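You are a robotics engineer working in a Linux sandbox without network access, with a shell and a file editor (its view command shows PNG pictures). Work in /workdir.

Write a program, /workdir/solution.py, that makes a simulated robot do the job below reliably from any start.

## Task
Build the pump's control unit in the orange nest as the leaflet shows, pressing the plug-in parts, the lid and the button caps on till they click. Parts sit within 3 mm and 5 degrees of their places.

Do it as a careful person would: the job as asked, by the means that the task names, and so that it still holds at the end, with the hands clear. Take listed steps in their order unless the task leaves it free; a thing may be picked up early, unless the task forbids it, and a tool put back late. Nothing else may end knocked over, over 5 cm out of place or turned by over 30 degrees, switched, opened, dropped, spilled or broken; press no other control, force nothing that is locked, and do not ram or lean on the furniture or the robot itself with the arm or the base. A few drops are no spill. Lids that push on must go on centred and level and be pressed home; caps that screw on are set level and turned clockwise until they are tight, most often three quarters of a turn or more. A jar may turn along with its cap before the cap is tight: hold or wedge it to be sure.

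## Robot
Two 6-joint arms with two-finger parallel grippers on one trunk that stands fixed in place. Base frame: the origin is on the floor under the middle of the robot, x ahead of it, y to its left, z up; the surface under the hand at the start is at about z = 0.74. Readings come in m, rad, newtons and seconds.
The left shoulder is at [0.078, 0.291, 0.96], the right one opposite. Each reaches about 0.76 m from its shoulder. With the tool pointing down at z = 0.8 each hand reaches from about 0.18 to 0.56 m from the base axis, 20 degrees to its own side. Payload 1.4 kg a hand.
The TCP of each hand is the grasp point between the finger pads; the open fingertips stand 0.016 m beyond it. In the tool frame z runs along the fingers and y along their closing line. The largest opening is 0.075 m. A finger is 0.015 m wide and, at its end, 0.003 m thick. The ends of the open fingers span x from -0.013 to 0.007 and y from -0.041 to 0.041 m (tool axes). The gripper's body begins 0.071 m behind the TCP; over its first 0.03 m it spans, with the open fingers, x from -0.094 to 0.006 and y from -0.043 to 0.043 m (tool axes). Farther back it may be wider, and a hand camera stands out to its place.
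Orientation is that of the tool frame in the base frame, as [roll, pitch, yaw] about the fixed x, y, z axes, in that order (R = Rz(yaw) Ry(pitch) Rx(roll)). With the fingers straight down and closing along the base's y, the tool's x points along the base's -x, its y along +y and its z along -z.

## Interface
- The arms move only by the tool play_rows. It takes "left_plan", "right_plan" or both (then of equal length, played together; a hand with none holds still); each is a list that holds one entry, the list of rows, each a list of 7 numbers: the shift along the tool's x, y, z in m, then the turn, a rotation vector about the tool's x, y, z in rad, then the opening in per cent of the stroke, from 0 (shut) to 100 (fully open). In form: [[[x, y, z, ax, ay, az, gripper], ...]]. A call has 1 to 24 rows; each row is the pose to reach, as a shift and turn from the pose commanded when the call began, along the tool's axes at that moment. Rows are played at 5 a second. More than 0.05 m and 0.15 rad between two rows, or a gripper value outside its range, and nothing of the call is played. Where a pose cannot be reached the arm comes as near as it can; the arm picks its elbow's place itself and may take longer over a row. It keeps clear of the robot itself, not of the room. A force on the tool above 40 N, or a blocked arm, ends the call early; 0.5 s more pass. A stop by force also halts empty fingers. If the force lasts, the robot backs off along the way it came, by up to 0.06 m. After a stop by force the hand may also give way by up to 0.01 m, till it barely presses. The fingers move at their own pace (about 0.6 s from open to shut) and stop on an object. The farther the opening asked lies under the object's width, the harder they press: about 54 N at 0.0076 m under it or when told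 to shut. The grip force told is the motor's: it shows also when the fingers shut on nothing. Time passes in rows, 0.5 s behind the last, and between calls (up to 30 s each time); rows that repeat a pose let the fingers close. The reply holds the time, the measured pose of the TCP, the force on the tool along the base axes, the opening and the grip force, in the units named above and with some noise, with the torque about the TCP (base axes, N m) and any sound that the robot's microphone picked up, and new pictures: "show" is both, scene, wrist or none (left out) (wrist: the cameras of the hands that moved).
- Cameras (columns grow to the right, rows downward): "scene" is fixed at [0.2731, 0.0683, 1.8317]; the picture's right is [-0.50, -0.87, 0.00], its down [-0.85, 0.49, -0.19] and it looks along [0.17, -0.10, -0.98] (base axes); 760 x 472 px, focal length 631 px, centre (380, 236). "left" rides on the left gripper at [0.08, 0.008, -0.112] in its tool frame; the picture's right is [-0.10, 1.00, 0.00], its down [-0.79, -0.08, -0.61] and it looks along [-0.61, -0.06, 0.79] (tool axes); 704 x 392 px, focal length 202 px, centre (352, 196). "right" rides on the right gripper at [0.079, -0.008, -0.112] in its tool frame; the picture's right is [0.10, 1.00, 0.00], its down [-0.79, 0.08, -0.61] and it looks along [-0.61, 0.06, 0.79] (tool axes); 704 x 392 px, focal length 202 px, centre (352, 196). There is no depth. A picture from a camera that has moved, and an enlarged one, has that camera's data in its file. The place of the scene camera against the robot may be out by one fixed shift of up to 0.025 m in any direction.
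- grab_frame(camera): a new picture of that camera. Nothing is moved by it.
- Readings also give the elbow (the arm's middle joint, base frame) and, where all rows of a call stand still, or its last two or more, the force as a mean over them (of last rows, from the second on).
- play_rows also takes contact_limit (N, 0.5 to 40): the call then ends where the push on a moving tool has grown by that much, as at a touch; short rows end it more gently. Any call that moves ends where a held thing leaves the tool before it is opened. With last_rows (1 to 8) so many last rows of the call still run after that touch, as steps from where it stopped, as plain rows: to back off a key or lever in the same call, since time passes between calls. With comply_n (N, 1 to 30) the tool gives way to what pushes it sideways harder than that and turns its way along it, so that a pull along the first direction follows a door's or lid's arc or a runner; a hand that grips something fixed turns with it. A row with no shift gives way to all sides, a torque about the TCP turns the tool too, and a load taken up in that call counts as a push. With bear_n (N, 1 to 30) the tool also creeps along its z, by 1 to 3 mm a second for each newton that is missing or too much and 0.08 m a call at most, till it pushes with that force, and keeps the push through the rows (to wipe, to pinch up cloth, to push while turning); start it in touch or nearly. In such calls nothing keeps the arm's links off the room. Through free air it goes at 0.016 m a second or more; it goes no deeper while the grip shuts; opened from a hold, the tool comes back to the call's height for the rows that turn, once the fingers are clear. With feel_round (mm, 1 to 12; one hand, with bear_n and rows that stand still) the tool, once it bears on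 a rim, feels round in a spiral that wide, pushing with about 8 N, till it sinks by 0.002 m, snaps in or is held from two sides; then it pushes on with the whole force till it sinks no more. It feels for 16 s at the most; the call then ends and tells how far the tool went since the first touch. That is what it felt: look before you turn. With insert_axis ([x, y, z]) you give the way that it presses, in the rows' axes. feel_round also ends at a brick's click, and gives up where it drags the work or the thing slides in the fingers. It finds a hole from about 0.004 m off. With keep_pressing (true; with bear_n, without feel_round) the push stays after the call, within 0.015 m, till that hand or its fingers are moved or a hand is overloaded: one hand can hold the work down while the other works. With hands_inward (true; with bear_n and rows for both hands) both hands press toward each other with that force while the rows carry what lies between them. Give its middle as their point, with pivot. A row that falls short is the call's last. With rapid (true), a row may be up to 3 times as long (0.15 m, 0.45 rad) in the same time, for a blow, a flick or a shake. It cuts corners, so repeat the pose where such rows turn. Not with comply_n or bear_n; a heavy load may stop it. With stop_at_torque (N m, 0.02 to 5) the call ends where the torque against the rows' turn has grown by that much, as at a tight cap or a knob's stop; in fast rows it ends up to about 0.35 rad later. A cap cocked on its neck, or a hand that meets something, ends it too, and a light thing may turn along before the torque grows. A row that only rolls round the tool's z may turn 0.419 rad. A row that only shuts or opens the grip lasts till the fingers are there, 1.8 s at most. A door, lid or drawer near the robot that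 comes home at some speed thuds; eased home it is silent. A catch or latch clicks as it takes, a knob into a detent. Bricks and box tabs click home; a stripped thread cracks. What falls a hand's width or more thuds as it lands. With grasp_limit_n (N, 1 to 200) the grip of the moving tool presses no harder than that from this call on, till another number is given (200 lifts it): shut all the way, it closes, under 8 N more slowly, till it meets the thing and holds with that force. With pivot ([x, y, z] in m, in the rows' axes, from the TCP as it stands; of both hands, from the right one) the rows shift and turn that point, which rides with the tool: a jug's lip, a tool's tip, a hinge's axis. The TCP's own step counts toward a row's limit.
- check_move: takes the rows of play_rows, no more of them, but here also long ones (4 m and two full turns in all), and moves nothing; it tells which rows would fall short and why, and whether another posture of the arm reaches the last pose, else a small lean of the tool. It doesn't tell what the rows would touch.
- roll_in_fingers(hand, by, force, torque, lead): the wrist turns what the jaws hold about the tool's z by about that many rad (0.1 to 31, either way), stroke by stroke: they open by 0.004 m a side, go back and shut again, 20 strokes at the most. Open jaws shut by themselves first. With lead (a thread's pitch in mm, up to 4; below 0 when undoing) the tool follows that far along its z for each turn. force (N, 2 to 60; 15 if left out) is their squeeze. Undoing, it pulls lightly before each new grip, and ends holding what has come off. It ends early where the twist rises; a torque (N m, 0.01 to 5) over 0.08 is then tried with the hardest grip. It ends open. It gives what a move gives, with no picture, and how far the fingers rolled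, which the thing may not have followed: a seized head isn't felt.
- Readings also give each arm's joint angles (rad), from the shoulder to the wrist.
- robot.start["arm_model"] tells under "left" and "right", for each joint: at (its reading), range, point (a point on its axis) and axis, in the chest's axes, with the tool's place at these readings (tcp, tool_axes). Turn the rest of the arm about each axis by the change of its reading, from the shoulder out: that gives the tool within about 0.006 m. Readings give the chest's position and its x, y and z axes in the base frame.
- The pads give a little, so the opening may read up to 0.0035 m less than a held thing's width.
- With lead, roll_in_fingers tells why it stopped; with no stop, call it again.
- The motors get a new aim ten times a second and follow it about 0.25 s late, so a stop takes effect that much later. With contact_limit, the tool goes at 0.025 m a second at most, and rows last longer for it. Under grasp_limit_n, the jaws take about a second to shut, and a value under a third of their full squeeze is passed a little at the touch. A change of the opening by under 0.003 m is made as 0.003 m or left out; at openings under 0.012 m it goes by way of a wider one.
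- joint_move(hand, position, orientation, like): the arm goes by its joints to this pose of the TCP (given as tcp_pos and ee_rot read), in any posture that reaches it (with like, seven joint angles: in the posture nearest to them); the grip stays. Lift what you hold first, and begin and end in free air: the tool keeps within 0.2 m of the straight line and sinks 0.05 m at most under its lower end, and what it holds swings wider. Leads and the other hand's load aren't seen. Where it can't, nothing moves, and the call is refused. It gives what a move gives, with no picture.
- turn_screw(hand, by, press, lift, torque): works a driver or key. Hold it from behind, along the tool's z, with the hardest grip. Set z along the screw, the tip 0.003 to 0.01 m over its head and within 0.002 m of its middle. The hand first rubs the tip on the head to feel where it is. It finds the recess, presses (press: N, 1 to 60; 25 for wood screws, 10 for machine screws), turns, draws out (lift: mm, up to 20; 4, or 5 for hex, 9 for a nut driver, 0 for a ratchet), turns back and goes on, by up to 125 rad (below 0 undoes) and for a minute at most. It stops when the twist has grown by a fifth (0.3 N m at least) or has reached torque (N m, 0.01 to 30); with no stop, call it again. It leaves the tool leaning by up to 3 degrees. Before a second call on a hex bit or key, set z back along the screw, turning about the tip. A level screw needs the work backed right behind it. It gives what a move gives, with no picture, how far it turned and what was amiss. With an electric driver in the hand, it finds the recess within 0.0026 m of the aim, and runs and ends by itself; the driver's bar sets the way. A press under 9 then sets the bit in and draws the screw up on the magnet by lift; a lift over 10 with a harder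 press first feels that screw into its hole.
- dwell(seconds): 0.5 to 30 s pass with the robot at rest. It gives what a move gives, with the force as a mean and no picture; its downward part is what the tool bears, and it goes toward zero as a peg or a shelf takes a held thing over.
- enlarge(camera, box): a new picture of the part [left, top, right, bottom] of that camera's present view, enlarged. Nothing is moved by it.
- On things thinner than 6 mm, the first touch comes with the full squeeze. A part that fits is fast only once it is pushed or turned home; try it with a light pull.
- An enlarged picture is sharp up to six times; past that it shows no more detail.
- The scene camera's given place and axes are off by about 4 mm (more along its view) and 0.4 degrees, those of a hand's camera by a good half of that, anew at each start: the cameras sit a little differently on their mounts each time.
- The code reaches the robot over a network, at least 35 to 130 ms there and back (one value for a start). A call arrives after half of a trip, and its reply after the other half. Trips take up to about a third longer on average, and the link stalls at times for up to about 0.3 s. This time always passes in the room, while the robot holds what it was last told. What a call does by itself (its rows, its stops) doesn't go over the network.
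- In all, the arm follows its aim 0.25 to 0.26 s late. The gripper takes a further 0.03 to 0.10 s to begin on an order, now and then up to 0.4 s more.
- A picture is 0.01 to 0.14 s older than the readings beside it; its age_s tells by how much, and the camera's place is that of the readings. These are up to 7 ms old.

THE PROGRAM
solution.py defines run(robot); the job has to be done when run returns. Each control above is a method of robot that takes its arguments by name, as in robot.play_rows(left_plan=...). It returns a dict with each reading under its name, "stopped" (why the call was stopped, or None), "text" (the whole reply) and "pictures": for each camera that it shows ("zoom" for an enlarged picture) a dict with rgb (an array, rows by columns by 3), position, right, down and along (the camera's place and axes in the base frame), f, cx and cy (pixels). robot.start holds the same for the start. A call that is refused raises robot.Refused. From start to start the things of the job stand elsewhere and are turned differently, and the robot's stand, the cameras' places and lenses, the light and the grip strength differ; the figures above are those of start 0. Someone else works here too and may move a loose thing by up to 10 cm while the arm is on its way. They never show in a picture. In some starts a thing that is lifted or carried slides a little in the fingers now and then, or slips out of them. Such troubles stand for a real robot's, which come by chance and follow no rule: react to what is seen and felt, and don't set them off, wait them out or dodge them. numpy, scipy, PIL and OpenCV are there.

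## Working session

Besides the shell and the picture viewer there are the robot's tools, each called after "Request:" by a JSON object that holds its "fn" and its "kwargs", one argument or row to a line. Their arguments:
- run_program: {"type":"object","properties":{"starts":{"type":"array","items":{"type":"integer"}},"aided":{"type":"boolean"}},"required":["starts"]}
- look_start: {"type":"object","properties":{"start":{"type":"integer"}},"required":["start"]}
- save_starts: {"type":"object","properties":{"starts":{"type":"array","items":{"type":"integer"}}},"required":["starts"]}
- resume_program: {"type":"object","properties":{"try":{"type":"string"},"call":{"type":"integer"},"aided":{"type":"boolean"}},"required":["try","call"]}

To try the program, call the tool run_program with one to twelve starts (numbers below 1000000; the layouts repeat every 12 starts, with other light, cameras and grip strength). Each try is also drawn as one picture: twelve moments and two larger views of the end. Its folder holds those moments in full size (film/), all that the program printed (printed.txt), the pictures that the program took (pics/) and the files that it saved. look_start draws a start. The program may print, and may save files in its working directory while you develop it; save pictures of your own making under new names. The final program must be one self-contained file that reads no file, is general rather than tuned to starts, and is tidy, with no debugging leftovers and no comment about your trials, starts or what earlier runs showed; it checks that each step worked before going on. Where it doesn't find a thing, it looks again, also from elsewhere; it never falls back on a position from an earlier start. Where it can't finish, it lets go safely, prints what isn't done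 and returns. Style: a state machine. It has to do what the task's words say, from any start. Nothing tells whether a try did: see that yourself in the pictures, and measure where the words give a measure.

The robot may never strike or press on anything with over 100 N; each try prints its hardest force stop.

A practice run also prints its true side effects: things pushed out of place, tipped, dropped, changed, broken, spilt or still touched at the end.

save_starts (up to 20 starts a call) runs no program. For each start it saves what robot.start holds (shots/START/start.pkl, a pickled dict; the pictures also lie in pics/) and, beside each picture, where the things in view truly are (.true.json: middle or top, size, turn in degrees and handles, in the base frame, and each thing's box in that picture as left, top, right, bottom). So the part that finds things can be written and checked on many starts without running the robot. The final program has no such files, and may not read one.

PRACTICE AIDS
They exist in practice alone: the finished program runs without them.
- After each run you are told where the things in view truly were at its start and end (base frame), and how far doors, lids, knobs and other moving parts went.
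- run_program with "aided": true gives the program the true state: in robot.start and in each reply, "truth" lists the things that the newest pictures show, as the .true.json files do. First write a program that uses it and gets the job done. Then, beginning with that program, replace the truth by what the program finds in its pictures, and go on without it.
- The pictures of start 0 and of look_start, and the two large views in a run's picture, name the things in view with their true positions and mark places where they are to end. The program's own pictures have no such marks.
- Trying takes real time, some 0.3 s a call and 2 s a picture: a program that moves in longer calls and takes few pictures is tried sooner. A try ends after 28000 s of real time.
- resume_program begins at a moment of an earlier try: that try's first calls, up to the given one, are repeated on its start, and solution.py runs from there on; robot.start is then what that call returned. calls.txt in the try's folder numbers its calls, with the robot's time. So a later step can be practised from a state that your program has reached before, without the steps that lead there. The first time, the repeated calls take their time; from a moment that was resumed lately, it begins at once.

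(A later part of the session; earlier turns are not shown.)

```bash
cd /workdir && cat src/6_plan.py && cat src/5_arm.py
```

```text
# ---------------------------------------------------------------- planning

PAD = np.array([-0.002, 0, 0.009])
WIDER_TO_PICK, WIDER_TO_RELEASE = 0.015, 0.009
REGRIP_COST = 2.5
LEEWAY = 3.5 * MM
REGRIP_SPOTS = ((0.37, 0.3), (0.34, 0), (0.37, -0.3))


def furniture(nest, points):
    """Heights over the bench to keep above: the leaflet and cartons behind the nest, and the bench's edges."""
    x, y, _ = np.moveaxis(apply(inv(nest), points), -1, 0)
    leaflet = np.clip(2 * (y - 0.195), 0, 0.3) * (np.abs(x) < 0.23)
    return np.maximum(leaflet, np.maximum(0.16 * (y > 0.26), 0.02 * ((points[..., 0] < 0.19) | (np.abs(x) > 0.67))))


def bench_grid(cell):
    x, y = np.meshgrid(np.arange(0.1, 0.9, cell), np.arange(-0.75, 0.75, cell), indexing='ij')
    return np.stack([x, y, np.full(x.shape, BENCH)], -1)


class Relief:
    """The height of everything on the bench, in cells of a millimetre."""

    GRID = bench_grid(MM)

    def __init__(self, nest, bodies):
        self.exact = (BENCH + furniture(nest, self.GRID)).astype(np.float32)
        for solids, T in bodies:
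            corners = apply(T, corners_of(solids))
            (i0, j0), (i1, j1) = self.cell(corners.min(0)), self.cell(corners.max(0))
            cells = self.GRID[i0:i1 + 1, j0:j1 + 1]
            eye = T[:3, 3] + 100 * UP
            rays = unit(cells.reshape(-1, 3) - eye)
            heights = (eye[2] + rays[:, 2] * cast([(solids, T)], eye, rays)[0]).reshape(cells.shape[:2])
            self.exact[i0:i1 + 1, j0:j1 + 1] = np.maximum(self.exact[i0:i1 + 1, j0:j1 + 1], heights)
        self.grown = np.array([cv2.dilate(self.exact, cv2.getStructuringElement(cv2.MORPH_ELLIPSE, (n, n)))
                               for n in (5, 15, 2, 7)])

    def cell(self, points):
        index = np.rint((points[..., :2] - self.GRID[0, 0, :2]) / MM).astype(int)
        return np.clip(index, 0, np.array(self.exact.shape) - 1)

    def clearance(self, tools, openings, made):
        """The least spare room under the fingertips, and under the rest of the gripper.

        A grip that is made already has used up its margin for error, so it needs less."""
        far = HULL_MARGINS > 3.5 * MM
        tips, rest = np.empty((2, len(tools)))
        for first in range(0, len(tools), 2000):
            some = slice(first, first + 2000)
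            T = tools[some]
            points = HULL @ T[:, :3, :3].transpose(0, 2, 1) + T[:, None, :3, 3]
            points += HULL_SIDES[:, None] * (T[:, :3, 1] * openings[some, None] / 2)[:, None]
            index = self.cell(points)
            spare = points[..., 2] - HULL_MARGINS - self.grown[far + 2 * made[some, None], index[..., 0], index[..., 1]]
            spare += LEEWAY * made[some, None]
            tips[some], rest[some] = spare[:, ~far].min(1), spare[:, far].min(1)
        return tips, rest

    def free_spots(self, radius, wishes):
        """A clear spot on the bench near each wished one."""
        free = cv2.distanceTransform((self.exact < BENCH + MM).astype(np.uint8), cv2.DIST_L2, 5)[::10, ::10] * MM
        cells, spots = self.GRID[::10, ::10], []
        for wish in wishes:
            merit = np.minimum(free - radius, 0.09) - 0.3 * np.linalg.norm(cells[..., :2] - wish, axis=-1)
            reach = np.hypot(cells[..., 0] - shoulder(1)[0], np.abs(cells[..., 1]) - shoulder(1)[1])
            merit -= 2 * (free < radius + 0.015) + (np.abs(reach - 0.36) > 0.14)
            spots.append(cells[np.unravel_index(merit.argmax(), merit.shape)])
        return spots


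@functools.cache
def grips_for(kind):
    """Ways to hold a part: tool poses in its frame, widths and costs.

    For each direction of the fingers it keeps the firmest pinches that stay clear of two
    floors at once, a floor being the bench in one of the part's rests or one of its levels."""
    pad = np.array([(x, 0, z) for z in np.arange(0, 15.7, 1.5) for x in np.arange(4.75, -7 - 0.85 * (15.7 - z), -1.5)]) * MM
    floors = [(rest @ pose(rot('z', half)))[2] for rest in kind.rests for half in (0, math.pi)]
    floors = np.array(floors + [(0, 0, 1, -level) for level in kind.levels])
    pairs = np.array(list(itertools.combinations_with_replacement(range(len(floors)), 2)))
    tools, widths, costs = [], [], []
    for axis, middle, size in kind.holds:
        middle, size = np.array(middle) * MM, np.array(size) * MM
        closing, a, b = np.roll(np.eye(3), -axis, axis=0)
        along_a, along_b = (np.linspace(-1, 1, 15) * (size @ e / 2 + 2 * MM) for e in (a, b))
        offsets = (along_a[:, None, None] * a + along_b[:, None] * b).reshape(-1, 3)
        for angle, flip in itertools.product(np.arange(0, 360, 5) * DEG, (1, -1)):
            z = math.cos(angle) * a + math.sin(angle) * b
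            R = np.c_[np.cross(flip * closing, z), flip * closing, z]
            touch = offsets[:, None] + (pad - PAD) @ R.T
            inside = (np.abs(touch) <= size / 2).all(2)
            count = np.maximum(inside.sum(1), 1)
            off_centre = np.linalg.norm((touch * inside[..., None]).sum(1), axis=1) / count
            cost = np.where(count >= 15, 35 / count + off_centre / 0.015, np.inf)
            tcp = middle + offsets - R @ PAD
            lowest = (hull(size[axis] + WIDER_TO_PICK) @ R.T @ floors[:, :3].T - HULL_MARGINS[:, None]).min(0)
            clear = (tcp @ floors[:, :3].T + floors[:, 3] + lowest > 0.2 * MM).T
            table = np.where(clear[pairs[:, 0]] & clear[pairs[:, 1]], cost, np.inf)
            for k in set(table.argmin(1)[np.isfinite(table.min(1))]):
                points = np.array([hull(size[axis] + wider) for wider in (WIDER_TO_PICK, WIDER_TO_RELEASE)]) @ R.T + tcp[k]
                if all((solid.distance(points) > np.minimum(HULL_MARGINS, 4 * MM)).all() for solid in kind.solids):
                    tools.append(pose(R, tcp[k]))
                    widths.append(size[axis])
                    costs.append(cost[k])
    return np.array(tools), np.array(widths), np.array(costs)


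def effort(arm, tools, widths, wider, relief, made=False):
    """How awkward tool poses are for an arm: infinite where it can't reach them or would touch something.

    The fingers have to be clear both at the width that they hold and opened that much wider."""
    made = np.broadcast_to(made, len(tools))
    cost = strain(arm.rough_joints(tools), np.where(made, 0.02, 0.08))
    for opening in (np.minimum(widths + wider, WIDEST), widths):
        some = np.flatnonzero(np.isfinite(cost))
        tips, rest = relief.clearance(tools[some], opening[some], made[some])
        cost[some] += np.where(np.minimum(tips, rest) >= 0, 0.75 * ramp(rest, 0.012, 0) ** 2, np.inf)
    cost[some] += 1.5 * (room(arm.rough_joints(shifted(tools[some], 0.03 * UP))).min(1) < 0.04)
    return cost + 0.5 * (np.arccos(np.clip(-tools[:, 2, 2], -1, 1)) / (45 * DEG)) ** 2


class Step:
    """One carry: the arm and grip, the part's pose at each end, and whether it ends at the seat."""

    def __init__(self, arm, grip, width, source, target, final):
        self.arm, self.grip, self.width = arm, grip, width
        self.source, self.target, self.final = source, target, final


def grip_costs(kind, poses, arms, relief, holding=None, inserting=False):
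    """For poses of a part that rest alike: the costs by pose, arm and grip, and which of its turns gives them."""
    grips, widths, _ = grips_with(kind, holding)
    up = (poses[0] @ kind.turns[:, None] @ grips)[..., 2, :]
    low = up[..., 3] + (up[..., :3] @ HULL[::7].T).min(-1)
    turn, grip = np.nonzero((np.abs(up[..., 1]) < 0.2) & (up[..., 2] < -0.4) & (low > BENCH))
    tools = (poses[:, None] @ kind.turns[turn] @ grips[grip]).reshape(-1, 4, 4)
    setting = (np.tile(widths[grip], len(poses)), WIDER_TO_RELEASE if inserting else WIDER_TO_PICK, relief,
               np.tile(grip == len(grips_for(kind)[0]), len(poses)))
    tilt, sight = np.arccos(np.clip(-tools[:, 2, :3] @ np.array([UP, unit(PAD - CAMERA)]).T, -1, 1)).T
    extra = inserting * (7 * (tilt / (45 * DEG)) ** 2 + 1.5 * (sight / (70 * DEG)) ** 2)
    costs = np.full((len(poses), len(arms), len(kind.turns), len(grips)), np.inf, np.float32)
    for k, arm in enumerate(arms):
        costs[:, k, turn, grip] = (effort(arm, tools, *setting) + extra).reshape(len(poses), -1)
    return costs.min(2), costs.argmin(2)


def grips_with(kind, holding):
    """The grips for a part, and last the one that holds it now, if any."""
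    if holding is None:
        return grips_for(kind)
    return [np.concatenate([known, [made]]) for known, made in zip(grips_for(kind), (holding.grip, holding.width, 0.5))]


def plan_step(kind, source, seat, arms, relief, holding=None):
    """The first carry of the cheapest series that brings a part to its seat, or None.

    holding is a Step whose grip is made already."""
    grips, widths, firmness = grips_with(kind, holding)
    start, start_turn = grip_costs(kind, source[None], arms, relief, holding)
    if holding:
        start[:], start_turn[:] = np.inf, 0
        start[0, arms.index(holding.arm), -1] = 0
    targets, (ends, turns) = seat[None], grip_costs(kind, seat[None], arms, relief, holding, True)
    onward = np.zeros(1)
    if not (start + ends + firmness).min() < (ends + firmness).min() + REGRIP_COST + 1:
        spots = relief.free_spots(kind.radius, REGRIP_SPOTS)
        for rest in kind.rests:
            poses = np.array([kind.placed(rest, spot, yaw) for spot in spots for yaw in kind.headings(rest, 20 * DEG)])
            costs, best = grip_costs(kind, poses, arms, relief, holding)
            targets, ends, turns = np.r_[targets, poses], np.r_[ends, costs], np.r_[turns, best]
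        onward = np.r_[0, np.full(len(targets) - 1, np.inf)]
        for _ in range(5):
            carried = (ends + onward[:, None, None]).min(0) + firmness
            if holding:
                carried[:, -1] = np.inf
            onward[1:] = REGRIP_COST + (ends[1:] + carried).min((1, 2))
    total = start + firmness + ends + onward[:, None, None]
    target, arm, grip = np.unravel_index(total.argmin(), total.shape)
    if np.isinf(total[target, arm, grip]):
        return None
    return Step(arms[arm], grips[grip], widths[grip], source @ kind.turns[start_turn[0, arm, grip]],
                targets[target] @ kind.turns[turns[target, arm, grip]], target == 0)


def leaning_tools(step):
    """Tool orientations with a level closing line, and the lowest point of the fingertips in each."""
    leans, yaws = np.array(list(itertools.product(range(-10, 57, step), range(0, 360, step)))).T
    R = Rotation.from_euler('yz', np.c_[-leans, yaws], degrees=True).as_matrix() @ DOWN
    return R, np.outer(np.clip(leans, -6, 5), (MM, 0, 0)) + (0, 0, 15.7 * MM)


def poses_of(R, points):
    T = np.tile(np.eye(4), (len(R), 1, 1))
    T[:, :3, :3], T[:, :3, 3] = R, points
    return T


def plan_pinch(kind, source, arms, relief):
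    """A Step without a target that just takes hold of a part, even askew, or None. The relief includes the part."""
    R, tips = leaning_tools(3)
    closing, best = R[:, :, 1] @ source[:3, :3], (np.inf, None)
    for (_, middle, size), arm, rise in itertools.product(kind.holds, arms, (-4, -1, 2)):
        middle = apply(source, np.array(middle) * MM)
        widths = np.abs(closing) @ size * MM if kind.large else np.ptp(closing @ kind.corners.T, axis=1)
        tools = poses_of(R, middle + rise * MM * UP - R[:, :, 2] * (1, 1, 0) * 0.009 - UP * (R[:, 2] * tips).sum(1)[:, None])
        costs = effort(arm, tools, widths + 0.006, WIDER_TO_PICK - 0.006, relief) + 0.3 * rise
        costs += 4 * np.abs(closing).sum(1) + np.where(widths + WIDER_TO_PICK > WIDEST, np.inf, 0)
        k = costs.argmin()
        if costs[k] < best[0]:
            best = costs[k], Step(arm, inv(source) @ tools[k], widths[k], source, None, False)
    return best[1]


def plan_push(point, arms, relief):
    """The arm, its shut fingers' lowest point and the tool's pose for pressing on a point, or None."""
    R, tips = leaning_tools(5)
    tools = poses_of(R, point - (R @ tips[..., None])[..., 0])
    costs = np.array([effort(arm, tools, np.zeros(len(R)), 0, relief) + 12 * (1 + R[:, 2, 2]) for arm in arms])
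    arm, best = np.unravel_index(costs.argmin(), costs.shape)
    return (arms[arm], tips[best], tools[best]) if np.isfinite(costs.min()) else None


def rested(kind, T):
    """The pose put exactly on the bench, if it is nearly so."""
    ups = np.array([(rest @ turn)[2, :3] for rest in kind.rests for turn in kind.turns])
    up = T[:3, :3] @ ups[np.argmax(ups @ T[2, :3])]
    level = turned(T, np.cross(up, UP), apply(T, kind.middle))
    height = apply(level, kind.corners)[:, 2].min() - BENCH
    return shifted(level, -height * UP) if up[2] > math.cos(10 * DEG) and height < 6 * MM else T


def viewpoints(arm, point, distance, level, nest):
    """Postures from which the camera sees a point ahead of the fingers: joints, lines of sight and costs."""
    angles = np.array(list(itertools.product(range(-105, 106, 15), range(-40, 41, 10), range(-60, 21, 8))))
    toward = point - shoulder(arm.side)
    R = rot('z', math.atan2(toward[1], toward[0])) @ Rotation.from_euler('zxy', angles, degrees=True).as_matrix() @ DOWN
    sight = R @ rot('y', -15 * DEG)[:, 2]
    tools = poses_of(R, point - distance * sight - R @ CAMERA)
    q = arm.rough_joints(tools)
    points = hull(WIDEST)[::5] @ R.transpose(0, 2, 1) + tools[:, None, :3, 3]
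    floor = level if nest is None else np.maximum(level, BENCH + 0.04 + furniture(nest, points + (0.02, 0, 0)))
    good = np.isfinite(strain(q)) & (q[:, 2] > 38 * DEG) & (sight[:, 2] < -0.55)
    good &= (points[..., 2] > floor).all(1) & (points[..., 0] > 0.17).all(1)
    return q[good], sight[good], strain(q[good])


# ---------------------------------------------------------------- the arm's geometry
# Joint angles: azimuth, shoulder, elbow, wrist pitch, wrist roll, spin.

SIDE = {'left': 1, 'right': -1}
DOWN = np.diag([-1.0, 1, -1])
LOWEST = np.array([-2.5, -1.5, 0.42, -1.536, -1.536, -2.059])
HIGHEST = np.array([2.5, 2.059, 3.0, 1.536, 1.536, 2.059])
AXES = [2, 1, 1, 1, 0, 2]
STIFFNESS = np.array([80, 80, 80, 11, 11, 11])
STICTION = np.array([0.24, 0.65, 0.45, 0.33, 0.32, 0.38]) * DEG
SCATTER = np.array([0.09, 0.15, 0.3, 0.19, 0.1, 0.1]) * DEG
SHAKEN = np.array([1, 0, 0, 1, 1, 1])
SAG = np.array([0, 0.1, 0.03, 0.3, 0, 0]) * DEG
HANG = np.array([0, 0, 0, 0.07, 0.135, 0]) * DEG
BACKLASH = np.array([0.16, 0, 0, 0, 0, 0]) * DEG
WEIGHTS = ((0, (0, 0, 0)), (11.8, (0, 0, 0.132)), (9.8, (0.12, 0, 0.05)), (4.4, (0, 0, -0.05)), (3.4, (0, 0, -0.03)),
           (6.9, (0, 0, -0.07)))
UPPER_ARM, FOREARM, WRIST, HAND = 0.264, (0.245, 0.06), 0.074, np.array([0.044, 0, 0.1663])
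CAMERA = np.array([0.0795, 0, -0.1127])
WIDEST = 0.075


def shoulder(side):
    return np.array([0.06, 0.3 * side, 0.96])


def links(side, q):
    """The frames of the six joints and of the tool."""
    steps = (pose(rot('z', q[0]), shoulder(side)),
             pose(rot('y', q[1]), (0.02, 0, 0)),
< truncated lines 281-302 >
...AG * torque + HANG * np.tanh(torque / 0.05), np.linalg.solve(J.T @ J + 1e-6 * np.eye(6), J[:3].T)


def joints_for(side, T):
    """The joint angles for tool poses; the elbow is straight where they are out of reach."""
    x, z = -T[..., :3, 0], T[..., :3, 2]
    wrist = T[..., :3, 3] - T[..., :3, :3] @ HAND - shoulder(side)
    azimuth = np.arctan2(wrist[..., 1], wrist[..., 0])
    out = np.stack([np.cos(azimuth), np.sin(azimuth), 0 * azimuth], -1)
    pitch = np.arctan2(-(z * out).sum(-1), -z[..., 2])
    roll = np.arcsin(np.clip((z * np.cross(UP, out)).sum(-1), -1, 1))
    ahead = np.cos(pitch)[..., None] * out - np.sin(pitch)[..., None] * UP
    spin = np.arctan2((x * np.cross(ahead, z)).sum(-1), (x * ahead).sum(-1))
    r = (wrist * out).sum(-1) - 0.02 + WRIST * np.sin(pitch)
    h = wrist[..., 2] + WRIST * np.cos(pitch)
    lower = math.hypot(*FOREARM)
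    bend = np.arccos(np.clip((r * r + h * h - UPPER_ARM ** 2 - lower ** 2) / (2 * UPPER_ARM * lower), -1, 1))
    lean = np.arctan2(r, h) - np.arctan2(lower * np.sin(bend), UPPER_ARM + lower * np.cos(bend))
    elbow = bend + math.atan2(FOREARM[1], FOREARM[0])
    return np.stack([azimuth, lean, elbow, pitch + math.pi - lean - elbow, roll, spin], -1)


def room(q):
    return np.minimum(q - LOWEST, HIGHEST - q)


def strain(q, least=0.08):
    """0 for an easy posture, more near the joints' ends, infinite at them."""
    cost = (ramp(room(q), 0.4, 0.08) ** 2).sum(-1) + 7 * ramp(q[..., 2], 56 * DEG, 29 * DEG) ** 2
    return np.where(room(q).min(-1) > least, cost, np.inf)


def gripper_solids(width):
    solids = [Block('hidden', (-94, 8), (-width / MM / 2 - 28, width / MM / 2 + 28), (-72, -49)),
              Block('hidden', (-94, 8), (-58, 58), (-101, -72))]
    sections = ((-50, -68, 3, 24), (-11.4, -30, 1.1, 7.8), (15.7, -7, 0.58, 2.95))
    for s in (-1, 1):
        for (z0, back0, in0, out0), (z1, back1, in1, out1) in zip(sections, sections[1:]):
            y = sorted(s * (width / MM / 2 + d) for d in (in0, out0))
            solids.append(Block('finger', (back0, 5.5), y, (z0, z1),
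                                flare=(back0 - back1, 0, *(in0 - in1, out1 - out0)[::s])))
    return solids


def hull_points():
    """Points on the shut gripper: x, y, z, the side that they move to as it opens, and the room that they need."""
    def line(a, b, step):
        return np.linspace(a, b, int(np.linalg.norm(np.subtract(a, b)) / step) + 2)

    def box(x, y, z):
        return np.array(np.meshgrid(x, line(*y, 12), z)).reshape(3, -1).T

    finger = [line((-10, y, 15.7), (5.5, y, 15.7), 4) for y in (0.3, 3)]
    for sections in (((5.5, 3, 15.7), (5.5, 7.8, -11), (5.5, 25, -52), (5.5, 25, -71)),
                     ((-10, 3, 15.7), (-32, 7.8, -11), (-72, 25, -52), (-94, 25, -71)),
                     ((5.5, 0.3, 15.7), (5.5, 1, -25)), ((-10, 0.3, 15.7), (-45, 1, -25))):
        finger += [line(a, b, 5 if a[2] > 0 else 9)[1:] for a, b in zip(sections, sections[1:])]
    finger = np.concatenate(finger)
    body = np.concatenate([box(x, (-50, 50), (-71, -101)) for x in (-94, 6)]
                          + [box(x, (-23, 23), z) for x, z in ((89, -105), (101, -122), (70, -120))])
    points = np.concatenate([finger, finger * [1, -1, 1], body])
    sides = np.repeat([1, -1, 0], [len(finger), len(finger), len(body)])
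    margins = 1.5 + 4 * ramp(np.hypot(points[:, 0], points[:, 2] - 15.7), 12, 110)
    return points * MM, sides, margins * MM


HULL, HULL_SIDES, HULL_MARGINS = hull_points()


def hull(opening):
    return HULL + np.outer(HULL_SIDES, (0, opening / 2, 0))


def camera_mount(side):
    return pose(rot('z', (90 + 5.6 * side) * DEG) @ rot('x', -37.75 * DEG), CAMERA + (0, 0.0078 * side, 0))


def camera_pose(shot):
    R = np.array([shot['right'], shot['down'], shot['along']]).T
    return pose(Rotation.from_matrix(R).as_matrix(), shot['position'])


# ---------------------------------------------------------------- moving an arm

class Interrupted(Exception):
    """The robot ended a move early."""


def row_length(twist):
    """The size of a step, in rows of a comfortable length."""
    return np.maximum(np.linalg.norm(twist[..., :3], axis=-1) / 0.04, np.linalg.norm(twist[..., 3:], axis=-1) / 0.125)


class Arm:
    """One arm with its camera. Joint angles are as the motors read them; poses are true ones."""

    def __init__(self, robot, hand):
        self.robot, self.hand, self.side = robot, hand, SIDE[hand]
        self.offsets, self.shift, self.slack = np.zeros(6), np.zeros(3), np.zeros(6)
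        self.mount = self.seen_mount = camera_mount(self.side)
        self.gain = np.ones(3, np.float32)
        self.opening, self.load, self.heard = WIDEST, np.zeros((0, 3)), ''
        self.read(robot.start)
        self.aim = self.q

    def read(self, reply):
        """Takes the joint angles from their own readings and from the tool's, which is finer."""
        T = pose(Rotation.from_euler('xyz', reply[self.hand + '_ee_rot']).as_matrix(), reply[self.hand + '_tcp_pos'])
        a, s = reply[self.hand + '_joint angles'], self.side
        q = np.array([-s * a[0], a[1], a[3], a[4], s * (a[5] - math.pi / 2), s * a[6]])
        frames, weight = links(s, q), np.repeat([7, 1], 3)
        J = jacobian(frames, T[:3, 3]) * weight[:, None]
        error = gap(frames[6], T, np.zeros(3)) * weight
        self.q = q + np.linalg.solve(J.T @ J + np.eye(6), J.T @ error)
        self.width = reply[self.hand + '_gripper_width']

    def frames(self, q, flexed=None):
        droop, per_shift = flexed or flexure(self.side, q)
        return links(self.side, q + self.offsets + droop + per_shift @ self.shift)

    def tool(self, q=None):
        return self.frames(self.q + self.slack if q is None else q)[6]

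    def rough_joints(self, T):
        return joints_for(self.side, shifted(T, -self.shift)) - self.offsets

    def joints(self, T):
        q = wanted = self.rough_joints(T)
        for _ in range(3 if wanted[2] > LOWEST[2] else 0):
            q = q + np.clip(wanted - self.rough_joints(self.tool(q)), -0.1, 0.1)
        return q

    def rates(self, point):
        """How a point of the tool moves and turns with each joint's reading."""
        T = self.tool(self.q)
        return np.array([gap(T, self.tool(self.q + 1e-3 * step), point) for step in np.eye(6)]).T / 1e-3

    def fingers(self):
        return gripper_solids(self.width), self.tool()

    # -------- pictures

    def develop(self, shot):
        self.q = joints_for(self.side, camera_pose(shot) @ inv(camera_mount(self.side)))
        return Picture(shot['rgb'] * self.gain, self.tool() @ self.mount, shot['f'], shot['cx'], shot['cy'])

    def frame(self):
        return self.develop(self.robot.grab_frame(camera=self.hand)['pictures'][self.hand])

    def zoom(self, points, margin):
        """An enlarged picture round these points."""
        shot = self.robot.start['pictures'][self.hand]
        whole = Picture(shot['rgb'], self.tool() @ self.mount, shot['f'], shot['cx'], shot['cy'])
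        uv, pad = whole.project(points), margin / whole.grain(points)[:, None]
        low, high = (uv - pad).min(0), (uv + pad).max(0)
        size = whole.size * np.clip(((high - low) / whole.size).max(), 1 / 6, 1)
        corner = np.clip((low + high - size) / 2, 0, whole.size - size)
        box = [int(round(v)) for v in (*corner, *(corner + size))]
        return self.develop(self.robot.enlarge(camera=self.hand, box=box)['pictures']['zoom'])

    # -------- plain moves

    def jump(self, q):
        """Goes to a posture by the robot's own joint move, which also tells us what it is commanded to."""
        T, s = links(self.side, q)[6], self.side
        like = [-s * q[0], q[1], 0, q[2], q[3], math.pi / 2 + s * q[4], s * q[5]]
        self.read(self.robot.joint_move(hand=self.hand, position=T[:3, 3].tolist(), like=[float(v) for v in like],
                                        orientation=Rotation.from_matrix(T[:3, :3]).as_euler('xyz').tolist()))
        self.aim = q

    def play(self, path):
        """Commands these postures, a row each, or more where a step is too long for one."""
        ahead = list(np.clip(path, LOWEST - (0, 0, 0.05, 0, 0, 0), HIGHEST))
        while ahead:
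            start, rows = inv(links(self.side, self.aim)[6]), [np.zeros(6)]
            while ahead and len(rows) <= 24 and np.linalg.norm(rows[-1][3:]) < 2:
                row = to_twist(start @ links(self.side, ahead[0])[6])
                if row_length(row - rows[-1]) > 1.18:
                    ahead.insert(0, (self.aim + ahead[0]) / 2)
                else:
                    rows.append(row)
                    self.aim = ahead.pop(0)
            plan = [[*row.tolist(), float(100 * self.opening / WIDEST)] for row in rows[1:]]
            reply = self.robot.play_rows(**{self.hand + '_plan': [plan]})
            self.heard += reply['text']
            self.read(reply)
            self.slack = -BACKLASH * np.tanh((self.aim - self.q) / 0.002)
            if reply['stopped']:
                self.aim = self.q
                raise Interrupted(reply['stopped'])

    def glide(self, waypoints, pace=1.0):
        """Follows straight lines in joint space, with a gentle start and end."""
        path = [self.aim, *np.clip(waypoints, LOWEST - (0, 0, 0.05, 0, 0, 0), HIGHEST)]
        path = np.concatenate([path[:1]] + [np.linspace(a, b, 7)[1:] for a, b in zip(path, path[1:])])
        tools = [links(self.side, q)[6] for q in path]
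        steps = np.array([to_twist(inv(a) @ b) for a, b in zip(tools, tools[1:])])
        along = np.r_[0, np.cumsum(row_length(steps) + 1e-6)]
        count = math.ceil(along[-1] / pace) + 2
        k = np.arange(count)
        speed = np.minimum(np.minimum(k + 1, count - k) / 3, 1)
        marks = np.cumsum(speed) / speed.sum() * along[-1]
        self.play(np.array([np.interp(np.r_[marks, along[-1]], along, joint) for joint in path.T]).T)

    def grip(self, opening):
        self.opening = min(opening, WIDEST)
        self.play([self.aim] * 4)

    def raised(self, q, by):
        """The posture that much higher, leaning outward if the arm needs it."""
        T = shifted(self.tool(q), by * UP)
        lean = 2 * DEG * np.array([math.sin(q[0]), -math.cos(q[0]), 0])
        for k in range(30):
            higher = self.joints(turned(T, k * lean, T[:3, 3]))
            if room(higher).min() > min(0.04, room(q).min() - 0.01):
                return higher
        return q - np.array([0, 2.5, 0, 0, 0, 0]) * by

    def above(self, q, level):
        """The posture raised till the gripper and its load are above a level."""
        points = np.concatenate([hull(self.opening), self.load])
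        for _ in range(3):
            short = level - apply(self.tool(q), points)[:, 2].min()
            if short > MM:
                q = self.raised(q, short)
        return q

    def go(self, q, pace=1.0, via=()):
        """Glides to a posture, commanding as much more as friction will hold back."""
        before = via[-1] if len(via) else self.q
        self.glide([*via, q + STICTION * np.clip((q - before) / (0.5 * DEG), -1, 1)], pace)

    def go_straight(self, q, pace=0.4):
        a, b = self.tool(), self.tool(q)
        way = to_twist(inv(a) @ b)
        via = [self.joints(a @ from_twist(way * part)) for part in (0.25, 0.5, 0.75)]
        self.go(q, pace, [step for step in via if room(step).min() > -0.05])

    def lift(self, level):
        higher = self.above(self.q, level)
        if self.tool(higher)[2, 3] > self.tool()[2, 3] + 6 * MM:
            self.go_straight(higher)

    def travel(self, q, level):
        """Goes to above a posture, keeping above a level on the way."""
        self.lift(level)
        path = [self.above(step, level) for step in np.linspace(self.q, self.above(q, level), 7)[1:]]
        self.go(path[-1], 1.0, path[:-1])
        self.aim = self.q + np.clip(self.aim - self.q, -1.5 * STICTION, 1.5 * STICTION)

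    # -------- fine moves

    def settle(self, goal, point, tolerance, axes=np.eye(3), tries=12):
        """Brings a point of the tool to its place at the goal in spite of the joints' stick and slip.

        tolerance is three shifts in mm along `axes` and three turns in degrees. Every joint that
        moves lands a little at random, so each try moves only those that are worth it. The light
        joints get there with a fading shake, which leaves them in the middle of their friction.
        It ends early where the tool touches something."""
        scale = np.block([[axes.T, np.zeros((3, 3))], [np.zeros((3, 3)), np.eye(3)]])
        scale /= (np.array(tolerance) * np.repeat([MM, DEG], 3))[:, None]
        choices = np.array(list(itertools.product((0, 1), repeat=6)))[1:]
        extra, self.slack = np.zeros(6), np.zeros(6)
        for attempt in range(tries):
            error = scale @ gap(self.tool(), goal, point)
            if attempt and error @ error < 1:
                return True
            J = scale @ self.rates(point)
            steps = np.linalg.pinv(J * choices[:, None]) @ error * choices
            left = ((error - steps @ J.T) ** 2).sum(1)
            scatter = choices @ ((J * SCATTER) ** 2).sum(0)
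            merit = np.where(left < 0.6, left + 0.3 * scatter, 1e3 + left) + 1e6 * (choices[:, 0] + attempt == 0)
            step = steps[merit.argmin()]
            before, way = self.q, np.sign(step)
            push, shake = way * STICTION * (1 - SHAKEN), np.abs(way) * STICTION * SHAKEN
            aim = before + step + push + way * extra
            self.play([aim + size * shake for size in (3, -3, 2.5, -2, 1.5, -1, 0)])
            if (np.abs(self.aim - self.q) > 4 * STICTION + 0.3 * DEG).any():
                self.play([self.q] * 2)
                break
            moved = ((self.q - before) * way > 0.1 * DEG) | (shake != 0)
            self.aim = self.aim - 0.35 * moved * (self.aim - self.q - push)
            extra, self.slack = np.where(moved | (step == 0), 0, extra + 0.1 * DEG), np.zeros(6)
        return False

    def swung(self, T, point, by):
        """The tool pose reached from T by the shoulder joint alone when a point of the tool has risen by that much."""
        q = self.joints(T)
        start, step = self.tool(q), np.array([0, 1.0, 0, 0, 0, 0])
        rate = gap(start, self.tool(q + 0.01 * step), point)[2] / 0.01
        return self.tool(q + step * by / rate) @ inv(start) @ T

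    def lower(self, point, by):
        """Lowers a point of the tool by the shoulder joint alone, so that the others stay where they are."""
        aim = self.q.copy()
        aim[1] += STICTION[1] - by / self.rates(point)[2, 1]
        self.play(np.linspace(self.aim, aim, 7)[[1, 2, 3, 4, 5, 6, 6]])

    def press(self, point, force, pace=0.15):
        """Pushes straight down at a point of the tool, by commanding what the soft joints will give."""
        J = jacobian(self.frames(self.q), apply(self.tool(), point))
        self.glide([self.q - force * J[2] / STIFFNESS], pace)
```

```bash
cd /workdir && sed -n 305,420p src/7_job.py; cat src/3_parts.py
```

```text
    def look_for_top(self):
        part, kind = self.part, self.part.kind
        middle = apply(part.pose, kind.middle)
        end = part.pose[:3, 2] * np.sign(part.pose[:3, 2] @ (middle - shoulder(self.arm.side)))
        for way in (1, -1):
            if self.view(middle, 0.21, unit(0.8 * way * end * (1, 1, 0) - UP)):
                picture = self.find_again()
                if picture is None:
                    return self.lost
                if self.top_known(picture):
                    break
        return self.choose

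    def find_again(self):
        """Refines the pose of the part where it was last seen; returns the picture, or None if it isn't there."""
        part, kind = self.part, self.part.kind
        picture = self.arm.zoom(apply(part.pose, kind.corners), 0.012)
        guesses = [turned(part.pose, UP * angle * DEG, apply(part.pose, kind.middle)) for angle in (0, -6, 6, -14, 14)]
        best = (0, None)
        for T in [part.pose] + search(alone(kind), guesses, picture, self.around(), 0.012)[:2]:
            T, share = fit_part(kind, T, picture, self.around(), (6, 6, 0.8, 0.5, 0.5, 10), 3 * MM)
            score = share * ramp(colour_match(kind, T, picture, self.around()), 0.1, 0.35)
            best = max(best, (score, T), key=lambda found: found[0])
        if best[0] < SURE - 0.03 * min(part.tries.get('plans', 0), 4):
            return None
        part.pose = best[1]
        return picture

    def lost(self):
        """The part isn't where it should be: look for it round about."""
        part = self.part
        point = np.r_[apply(part.pose, part.kind.middle)[:2], BENCH]
        self.arm.load, self.in_hand, part.pose, part.refuted = np.zeros((0, 3)), None, None, []
        part.leads = [point]
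        if self.view(point, 0.36):
            self.take_stock([(self.arm.frame(), self.arm.fingers())], [part])
            part.leads.sort(key=lambda lead: np.linalg.norm(lead - point) > 0.13)
        return self.choose

    # -------- states: fetching

    def plan(self):
        part = self.part
        part.count('plans', 16)
        self.step = plan_step(part.kind, rested(part.kind, part.pose), self.seat(self.nest), self.arms, self.relief())
        if self.step is None:
            return self.fetch
        part.pose = self.step.source
        return self.pick

    def fetch(self):
        """Plans to bring the part nearer in any grip, or first a neighbour that is in the way."""
        part = self.part
        part.count('fetches', 6)
        lying = [other for other in self.parts.values() if other.place is None and other.pose is not None]
        for self.part in sorted(lying, key=lambda other: np.linalg.norm((other.pose - part.pose)[:3, 3])):
            self.step = plan_pinch(part.kind, part.pose, self.arms, self.relief((part.kind.solids, part.pose)))
            if self.step:
                part.vetted = self.part is part
                return self.pick if self.part is part else self.fetch
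        return self.choose

    def pick(self):
        part, step, arm = self.part, self.step, self.step.arm
        self.use(arm)
        arm.opening = WIDEST
        arm.travel(arm.joints(step.source @ step.grip), self.level())
        picture = self.find_again()
        if picture is None:
            return self.lost
        self.top_known(picture)
        change = to_twist(inv(step.source) @ part.pose)
        if np.linalg.norm(change[:3]) > 6 * MM or np.linalg.norm(change[3:]) > 8 * DEG:
            part.vetted = False
            return self.choose
        goal = part.pose @ step.grip
        arm.opening = min(step.width + WIDER_TO_PICK, WIDEST)
        arm.go_straight(arm.joints(shifted(goal, 0.02 * UP)), 0.6)
        closing = unit(goal[:3, 1] * (1, 1, 0))
        axes = np.c_[np.cross(closing, UP), closing, UP]
        arm.settle(shifted(goal, 0.02 * UP), PAD, (3, 2.5, 5, 2, 2, 2.5), axes, 3)
        arm.go_straight(arm.joints(goal), 0.2)
        arm.settle(goal, PAD, (1.8, 2.5, 1.3, 2, 2, 2.5), axes, 6)
        before = arm.tool()
        arm.grip(0)
        if not self.holding() or step.target is not None and not -4.5 * MM < arm.width - step.width < 2 * MM:
            arm.grip(step.width + WIDER_TO_PICK)
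            arm.lift(self.level())
            return self.lost
        off = to_twist(inv(before) @ part.pose @ step.grip)
        self.in_hand = from_twist(off * (1, 0, 1, 0, 1, 0)) @ inv(step.grip)
        arm.load = apply(self.in_hand, part.kind.corners)
        arm.go_straight(arm.raised(arm.q, 0.02), 0.25)
        return self.carry

    def holding(self):
        return self.arm.width > np.clip(self.step.width - 4.5 * MM, MM, 8 * MM)

    def held(self):
        return self.arm.tool() @ self.in_hand

    def see_held(self, picture, others, doubt=(2.5, 0.7, 2.5, 1, 3, 1)):
        """Measures how the part sits in the fingers, in which it may have slid or swung."""
        kind, arm = self.part.kind, self.arm
        if not self.holding():
            raise Interrupted('the fingers are empty')
        others = [arm.fingers()] + others
        axes = arm.tool()[:3, :3]
        T, share = fit_part(kind, self.held(), picture, others, doubt, 3 * MM, axes)
        if share < SURE + 0.15:
            guesses = [turned(self.held(), axes[:, 1] * angle * DEG, apply(arm.tool(), PAD)) for angle in range(-30, 31, 6)]
            others = [fit_part(kind, guess, picture, others, (6, 1, 6, 2, 10, 2), 3 * MM, axes)
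                      for guess in search(alone(kind), guesses, picture, others, 0.012)[:3]]
            T, share = max([(T, share)] + [found for found in others if found[1] > max(1.25 * share, share + 0.1, 0.35)],
                           key=lambda found: found[1])


# ---------------------------------------------------------------- the parts (mm)

ROUND = 24
ON_ANY_FACE = (('x', 90), ('y', 90), ('x', 180))
ON_SIDE_OR_TOP = (('y', 90), ('x', 180))


class Kind:
    """A sort of part. Its origin is the middle of its underside.

    turns:  how many turns about z look alike
    rests:  the turns from upright in which it can also lie
    holds:  pairs of faces to pinch: closing axis, middle, size along x, y, z
    levels: heights over the origin that the fingers may have to stay above
    marks:  patterned patches that tell top from bottom: middle and two half sides
    entry:  how far it goes down from the first touch to its seat
    play:   how far off it may come down and still be led in
    crown:  the height of its top's middle, if it is pressed home till it clicks
    """

    def __init__(self, colour, solids, turns=1, rests=(), holds=(), levels=(), marks=(), entry=0.0, play=1.2, crown=0):
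        self.colour, self.solids, self.crown, self.clicks = colour, solids, crown * MM, crown > 0
        self.holds, self.levels = holds, np.array(levels) * MM
        self.marks, self.entry, self.play = np.array(marks) * MM, entry * MM, play
        self.corners = corners_of(solids)
        self.lo, self.hi = self.corners.min(0), self.corners.max(0)
        self.middle = np.r_[0, 0, (crown * MM if marks else self.hi[2]) / 2]
        self.radius = np.linalg.norm(self.corners - self.middle, axis=1).max()
        self.large, self.round = self.radius > 0.05, turns == ROUND
        self.turns = np.array([pose(rot('z', 2 * math.pi * k / turns)) for k in range(turns)])
        self.rests = []
        for axis, angle in (('x', 0), *rests):
            R = rot(axis, angle * DEG)
            self.rests.append(pose(R, np.r_[-(R @ self.middle)[:2], -(self.corners @ R[2]).min()]))

    def placed(self, rest, point, yaw):
        """Its pose when it rests over a point."""
        return pose(rot('z', yaw), point) @ rest

    def nearest_alike(self, T, other):
        """The pose that looks like T and is turned most like the other."""
        turn = inv(T) @ other
        angle, step = math.atan2(turn[1, 0], turn[0, 0]), 2 * math.pi / len(self.turns)
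        return T @ pose(rot('z', angle if self.round else step * round(angle / step)))

    def headings(self, rest, step):
        """The yaws that look different in this rest."""
        period = 2 * math.pi / (len(self.turns) if abs(rest[2, 2]) > 0.9 else 1)
        return np.arange(0, period - 1e-6, period if self.round and abs(rest[2, 2]) > 0.9 else step)


def plug(colour, size, marks, more=()):
    x, y, z = size
    return Kind(colour, [Block(colour, (-x / 2, x / 2), (-y / 2, y / 2), (0, z), bevel=0.58), *more], 2, ON_ANY_FACE,
                [(axis, (0, 0, z / 2), size) for axis in range(3)], (9.5, z - 8), marks, 7, crown=z)


def button_cap(colour):
    return Kind(colour, pin(colour, (0, 0), 8, (0, 11.8), (1.2, 1.3)), ROUND, ON_SIDE_OR_TOP,
                [(1, (0, 0, 6), (5, 16, 12)), (2, (0, 0, 6), (12, 12, 12))], (2.5, 4),
                [((0, 0, 0), (0, 4.5, 0), (4.5, 0, 0))], 8, crown=12)


def case_solids():
    solids = [Block('black', (-68, 68), (-52, 52), (0, 3.4)),
              *frame('black', (0, 0), (65, 49), (3.4, 19.3), 3, (1.2, 1.3)),
              *frame('white', (-52, 0), (7.3, 30.3), (3.4, 12.5), 2.2, (1.0, 1.15)),
              *pin('white', (54, 36), 3.55, (8.2, 17.5), (1.5, 1.7)),
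              *pin('white', (-33, -36), 2.55, (8.2, 17.5), (1.5, 1.7))]
    return solids + [Drum('black', at, 6.4, (3.4, 8.2)) for at in ((54, 36), (54, -36), (-33, 36), (-33, -36), (10.5, 0))]


def board_solids():
    solids = [Block('green', (-51.5, 51.5), (-45, 45), (0, 1.8)),
              Block('yellow', (-11.6, 10.6), (-18.1, 2.1), (1.8, 25.7), bevel=1),
              Block('black', (-12.9, 11.9), (-12, -4), (1.8, 27), bevel=0.6),
              *frame('white', (33.5, -27), (10.25,), (1.8, 8.7), 2.75, (0.8, 0.2))]
    for at, inner in (((-24.5, -34), (11.2, 6.7)), ((35.5, 12), (12.2, 6.2)), ((-12.5, 28), (16.2, 6.2))):
        solids += frame('white', at, inner, (1.8, 8.85), 2.2, (0.8, 0.2))
    return solids


def lid_solids():
    solids = [Block('blue', (-68, 68), (-52, 52), (6, 35)),
              Block('blue', (-64.6, 64.6), (-48.6, 48.6), (0, 6)),
              *frame('blue', (-2, 28), (21.9, 12.95), (35, 45.9), 2.1),
              Block('hidden', (-23.9, 19.9), (15.05, 40.95), (35, 44)),
              Block('black', (-61.8, 61.8), (-46.8, 2.8), (35, 35.2)),
              Block('hidden', (26, 50), (52, 71), (9, 33))]
    return solids + [piece for x in (-45, -15, 15, 45) for piece in pin('white', (x, -20), 3.55, (35, 43), (0.9, 1.3))]


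def sink_solids():
    fins = [Block('mirror', (-7, 7), (y - 0.95, y + 0.95), (0, 32)) for y in np.linspace(-29.05, 29.05, 11)]
    return [Block('mirror', (-2, 2), (-30, 30), (0, 32))] + fins


NEST = Kind('orange', [Block('metal', (-97, 97), (-77, 77), (-8.4, 0), bevel=0.5),
                       *frame('orange', (0, 0), (68.6, 52.6), (0, 9.9), 8, (2, 2.1))], 2)
CASE = Kind('black', case_solids(), levels=(11.5, 13), entry=10, play=2.6,
            holds=[(0, (66.5, 0, 12), (3, 30, 14.6)), (0, (-66.5, 0, 12), (3, 30, 14.6)),
                   (1, (8, 50.5, 12), (30, 3, 14.6)), (1, (8, -50.5, 12), (30, 3, 14.6))])
FIN_PITCH = 5.81 * MM
SINK = Kind('mirror', sink_solids(), 2, (('y', 90),), levels=(19, 23), entry=9.1,
            holds=[(0, (0, 0, 16), (14, 30, 32)), (1, (0, 0, 16), (14, 60, 32))])
BOARD = Kind('green', board_solids(), levels=(11.5, 15), entry=9.3, play=1.9,
             holds=[(0, (-0.5, -8, 14), (24.8, 8, 25)), (1, (-0.5, -8, 14), (22, 20.2, 23))])
CAPACITOR = Kind('navy', [Drum('navy', (0, 0), 9.2, (0, 0.9), flare=0.8), *pin('navy', (0, 0), 10, (0.9, 29.9), (1, 1)),
                          Drum('mirror', (0, 0), 7.9, (29.9, 30))], ROUND, ON_SIDE_OR_TOP,
                 [(1, (0, 0, 15), (5, 20, 28)), (2, (0, 0, 15), (14, 14, 30))], (12, 20),
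                 [((0, 0, 30), (4.5, 0, 0), (0, 4.5, 0))], 7, crown=30)
RELAY = plug('orange', (22, 13, 24), [((0, -6.5, 16.5), (8, 0, 0), (0, 0, 4)), ((0, 6.5, 16.5), (0, 0, 4), (8, 0, 0))])
FUSE = plug('brown', (24, 12, 19), [((0, 0, 19), (9, 0, 0), (0, 2.5, 0))],
            [Block('mirror', (-10, 10), (-2.2, 2.2), (19, 20.6), flare=(0, 0, -1.1, -1.1))])
DISPLAY = Kind('black', [Block('black', (-16, 16), (-5.9, 5.9), (0, 23), bevel=0.5),
                         Block('white', (-19.9, 19.9), (-10.9, 10.9), (23, 33.7)),
                         Block('black', (-19.9, 19.9), (-10.9, 10.9), (33.7, 33.85))],
               2, (('x', 77.5), ('y', 80), ('x', 180)), levels=(16, 22), entry=7, crown=34,
               holds=[(0, (0, 0, 28.4), (40, 22, 10.8)), (1, (0, 0, 28.4), (24, 22, 10.8))])
LID = Kind('blue', lid_solids(), levels=(35.5, 37), entry=6, play=1.6, crown=35,
           holds=[(0, (-2, 25, 40.5), (48, 24, 11)), (1, (0, 28, 40.5), (30, 30, 11))])
RED_CAP, YELLOW_CAP, WHITE_CAP = map(button_cap, ('red', 'yellow', 'white'))

# The leaflet's steps: name, kind, what it goes on, and where. x runs to the robot's right, y away from it.
LEAFLET = (
    ('case', CASE, 'nest', (0, 0, 0)),
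    ('heat sink', SINK, 'case', (-52, 0, 3.4)),
    ('board', BOARD, 'case', (10.5, 0, 8.2)),
    ('capacitor', CAPACITOR, 'board', (33.5, -27, 1.8)),
    ('relay', RELAY, 'board', (-24.5, -34, 1.8)),
    ('fuse carrier', FUSE, 'board', (35.5, 12, 1.8)),
    ('display', DISPLAY, 'board', (-12.5, 28, 1.8)),
    ('lid', LID, 'case', (0, 0, 14)),
    ('red cap', RED_CAP, 'lid', (-45, -20, 35.2)),
    ('yellow cap', YELLOW_CAP, 'lid', (-15, -20, 35.2)),
    ('first white cap', WHITE_CAP, 'lid', (15, -20, 35.2)),
    ('second white cap', WHITE_CAP, 'lid', (45, -20, 35.2)),
)
```

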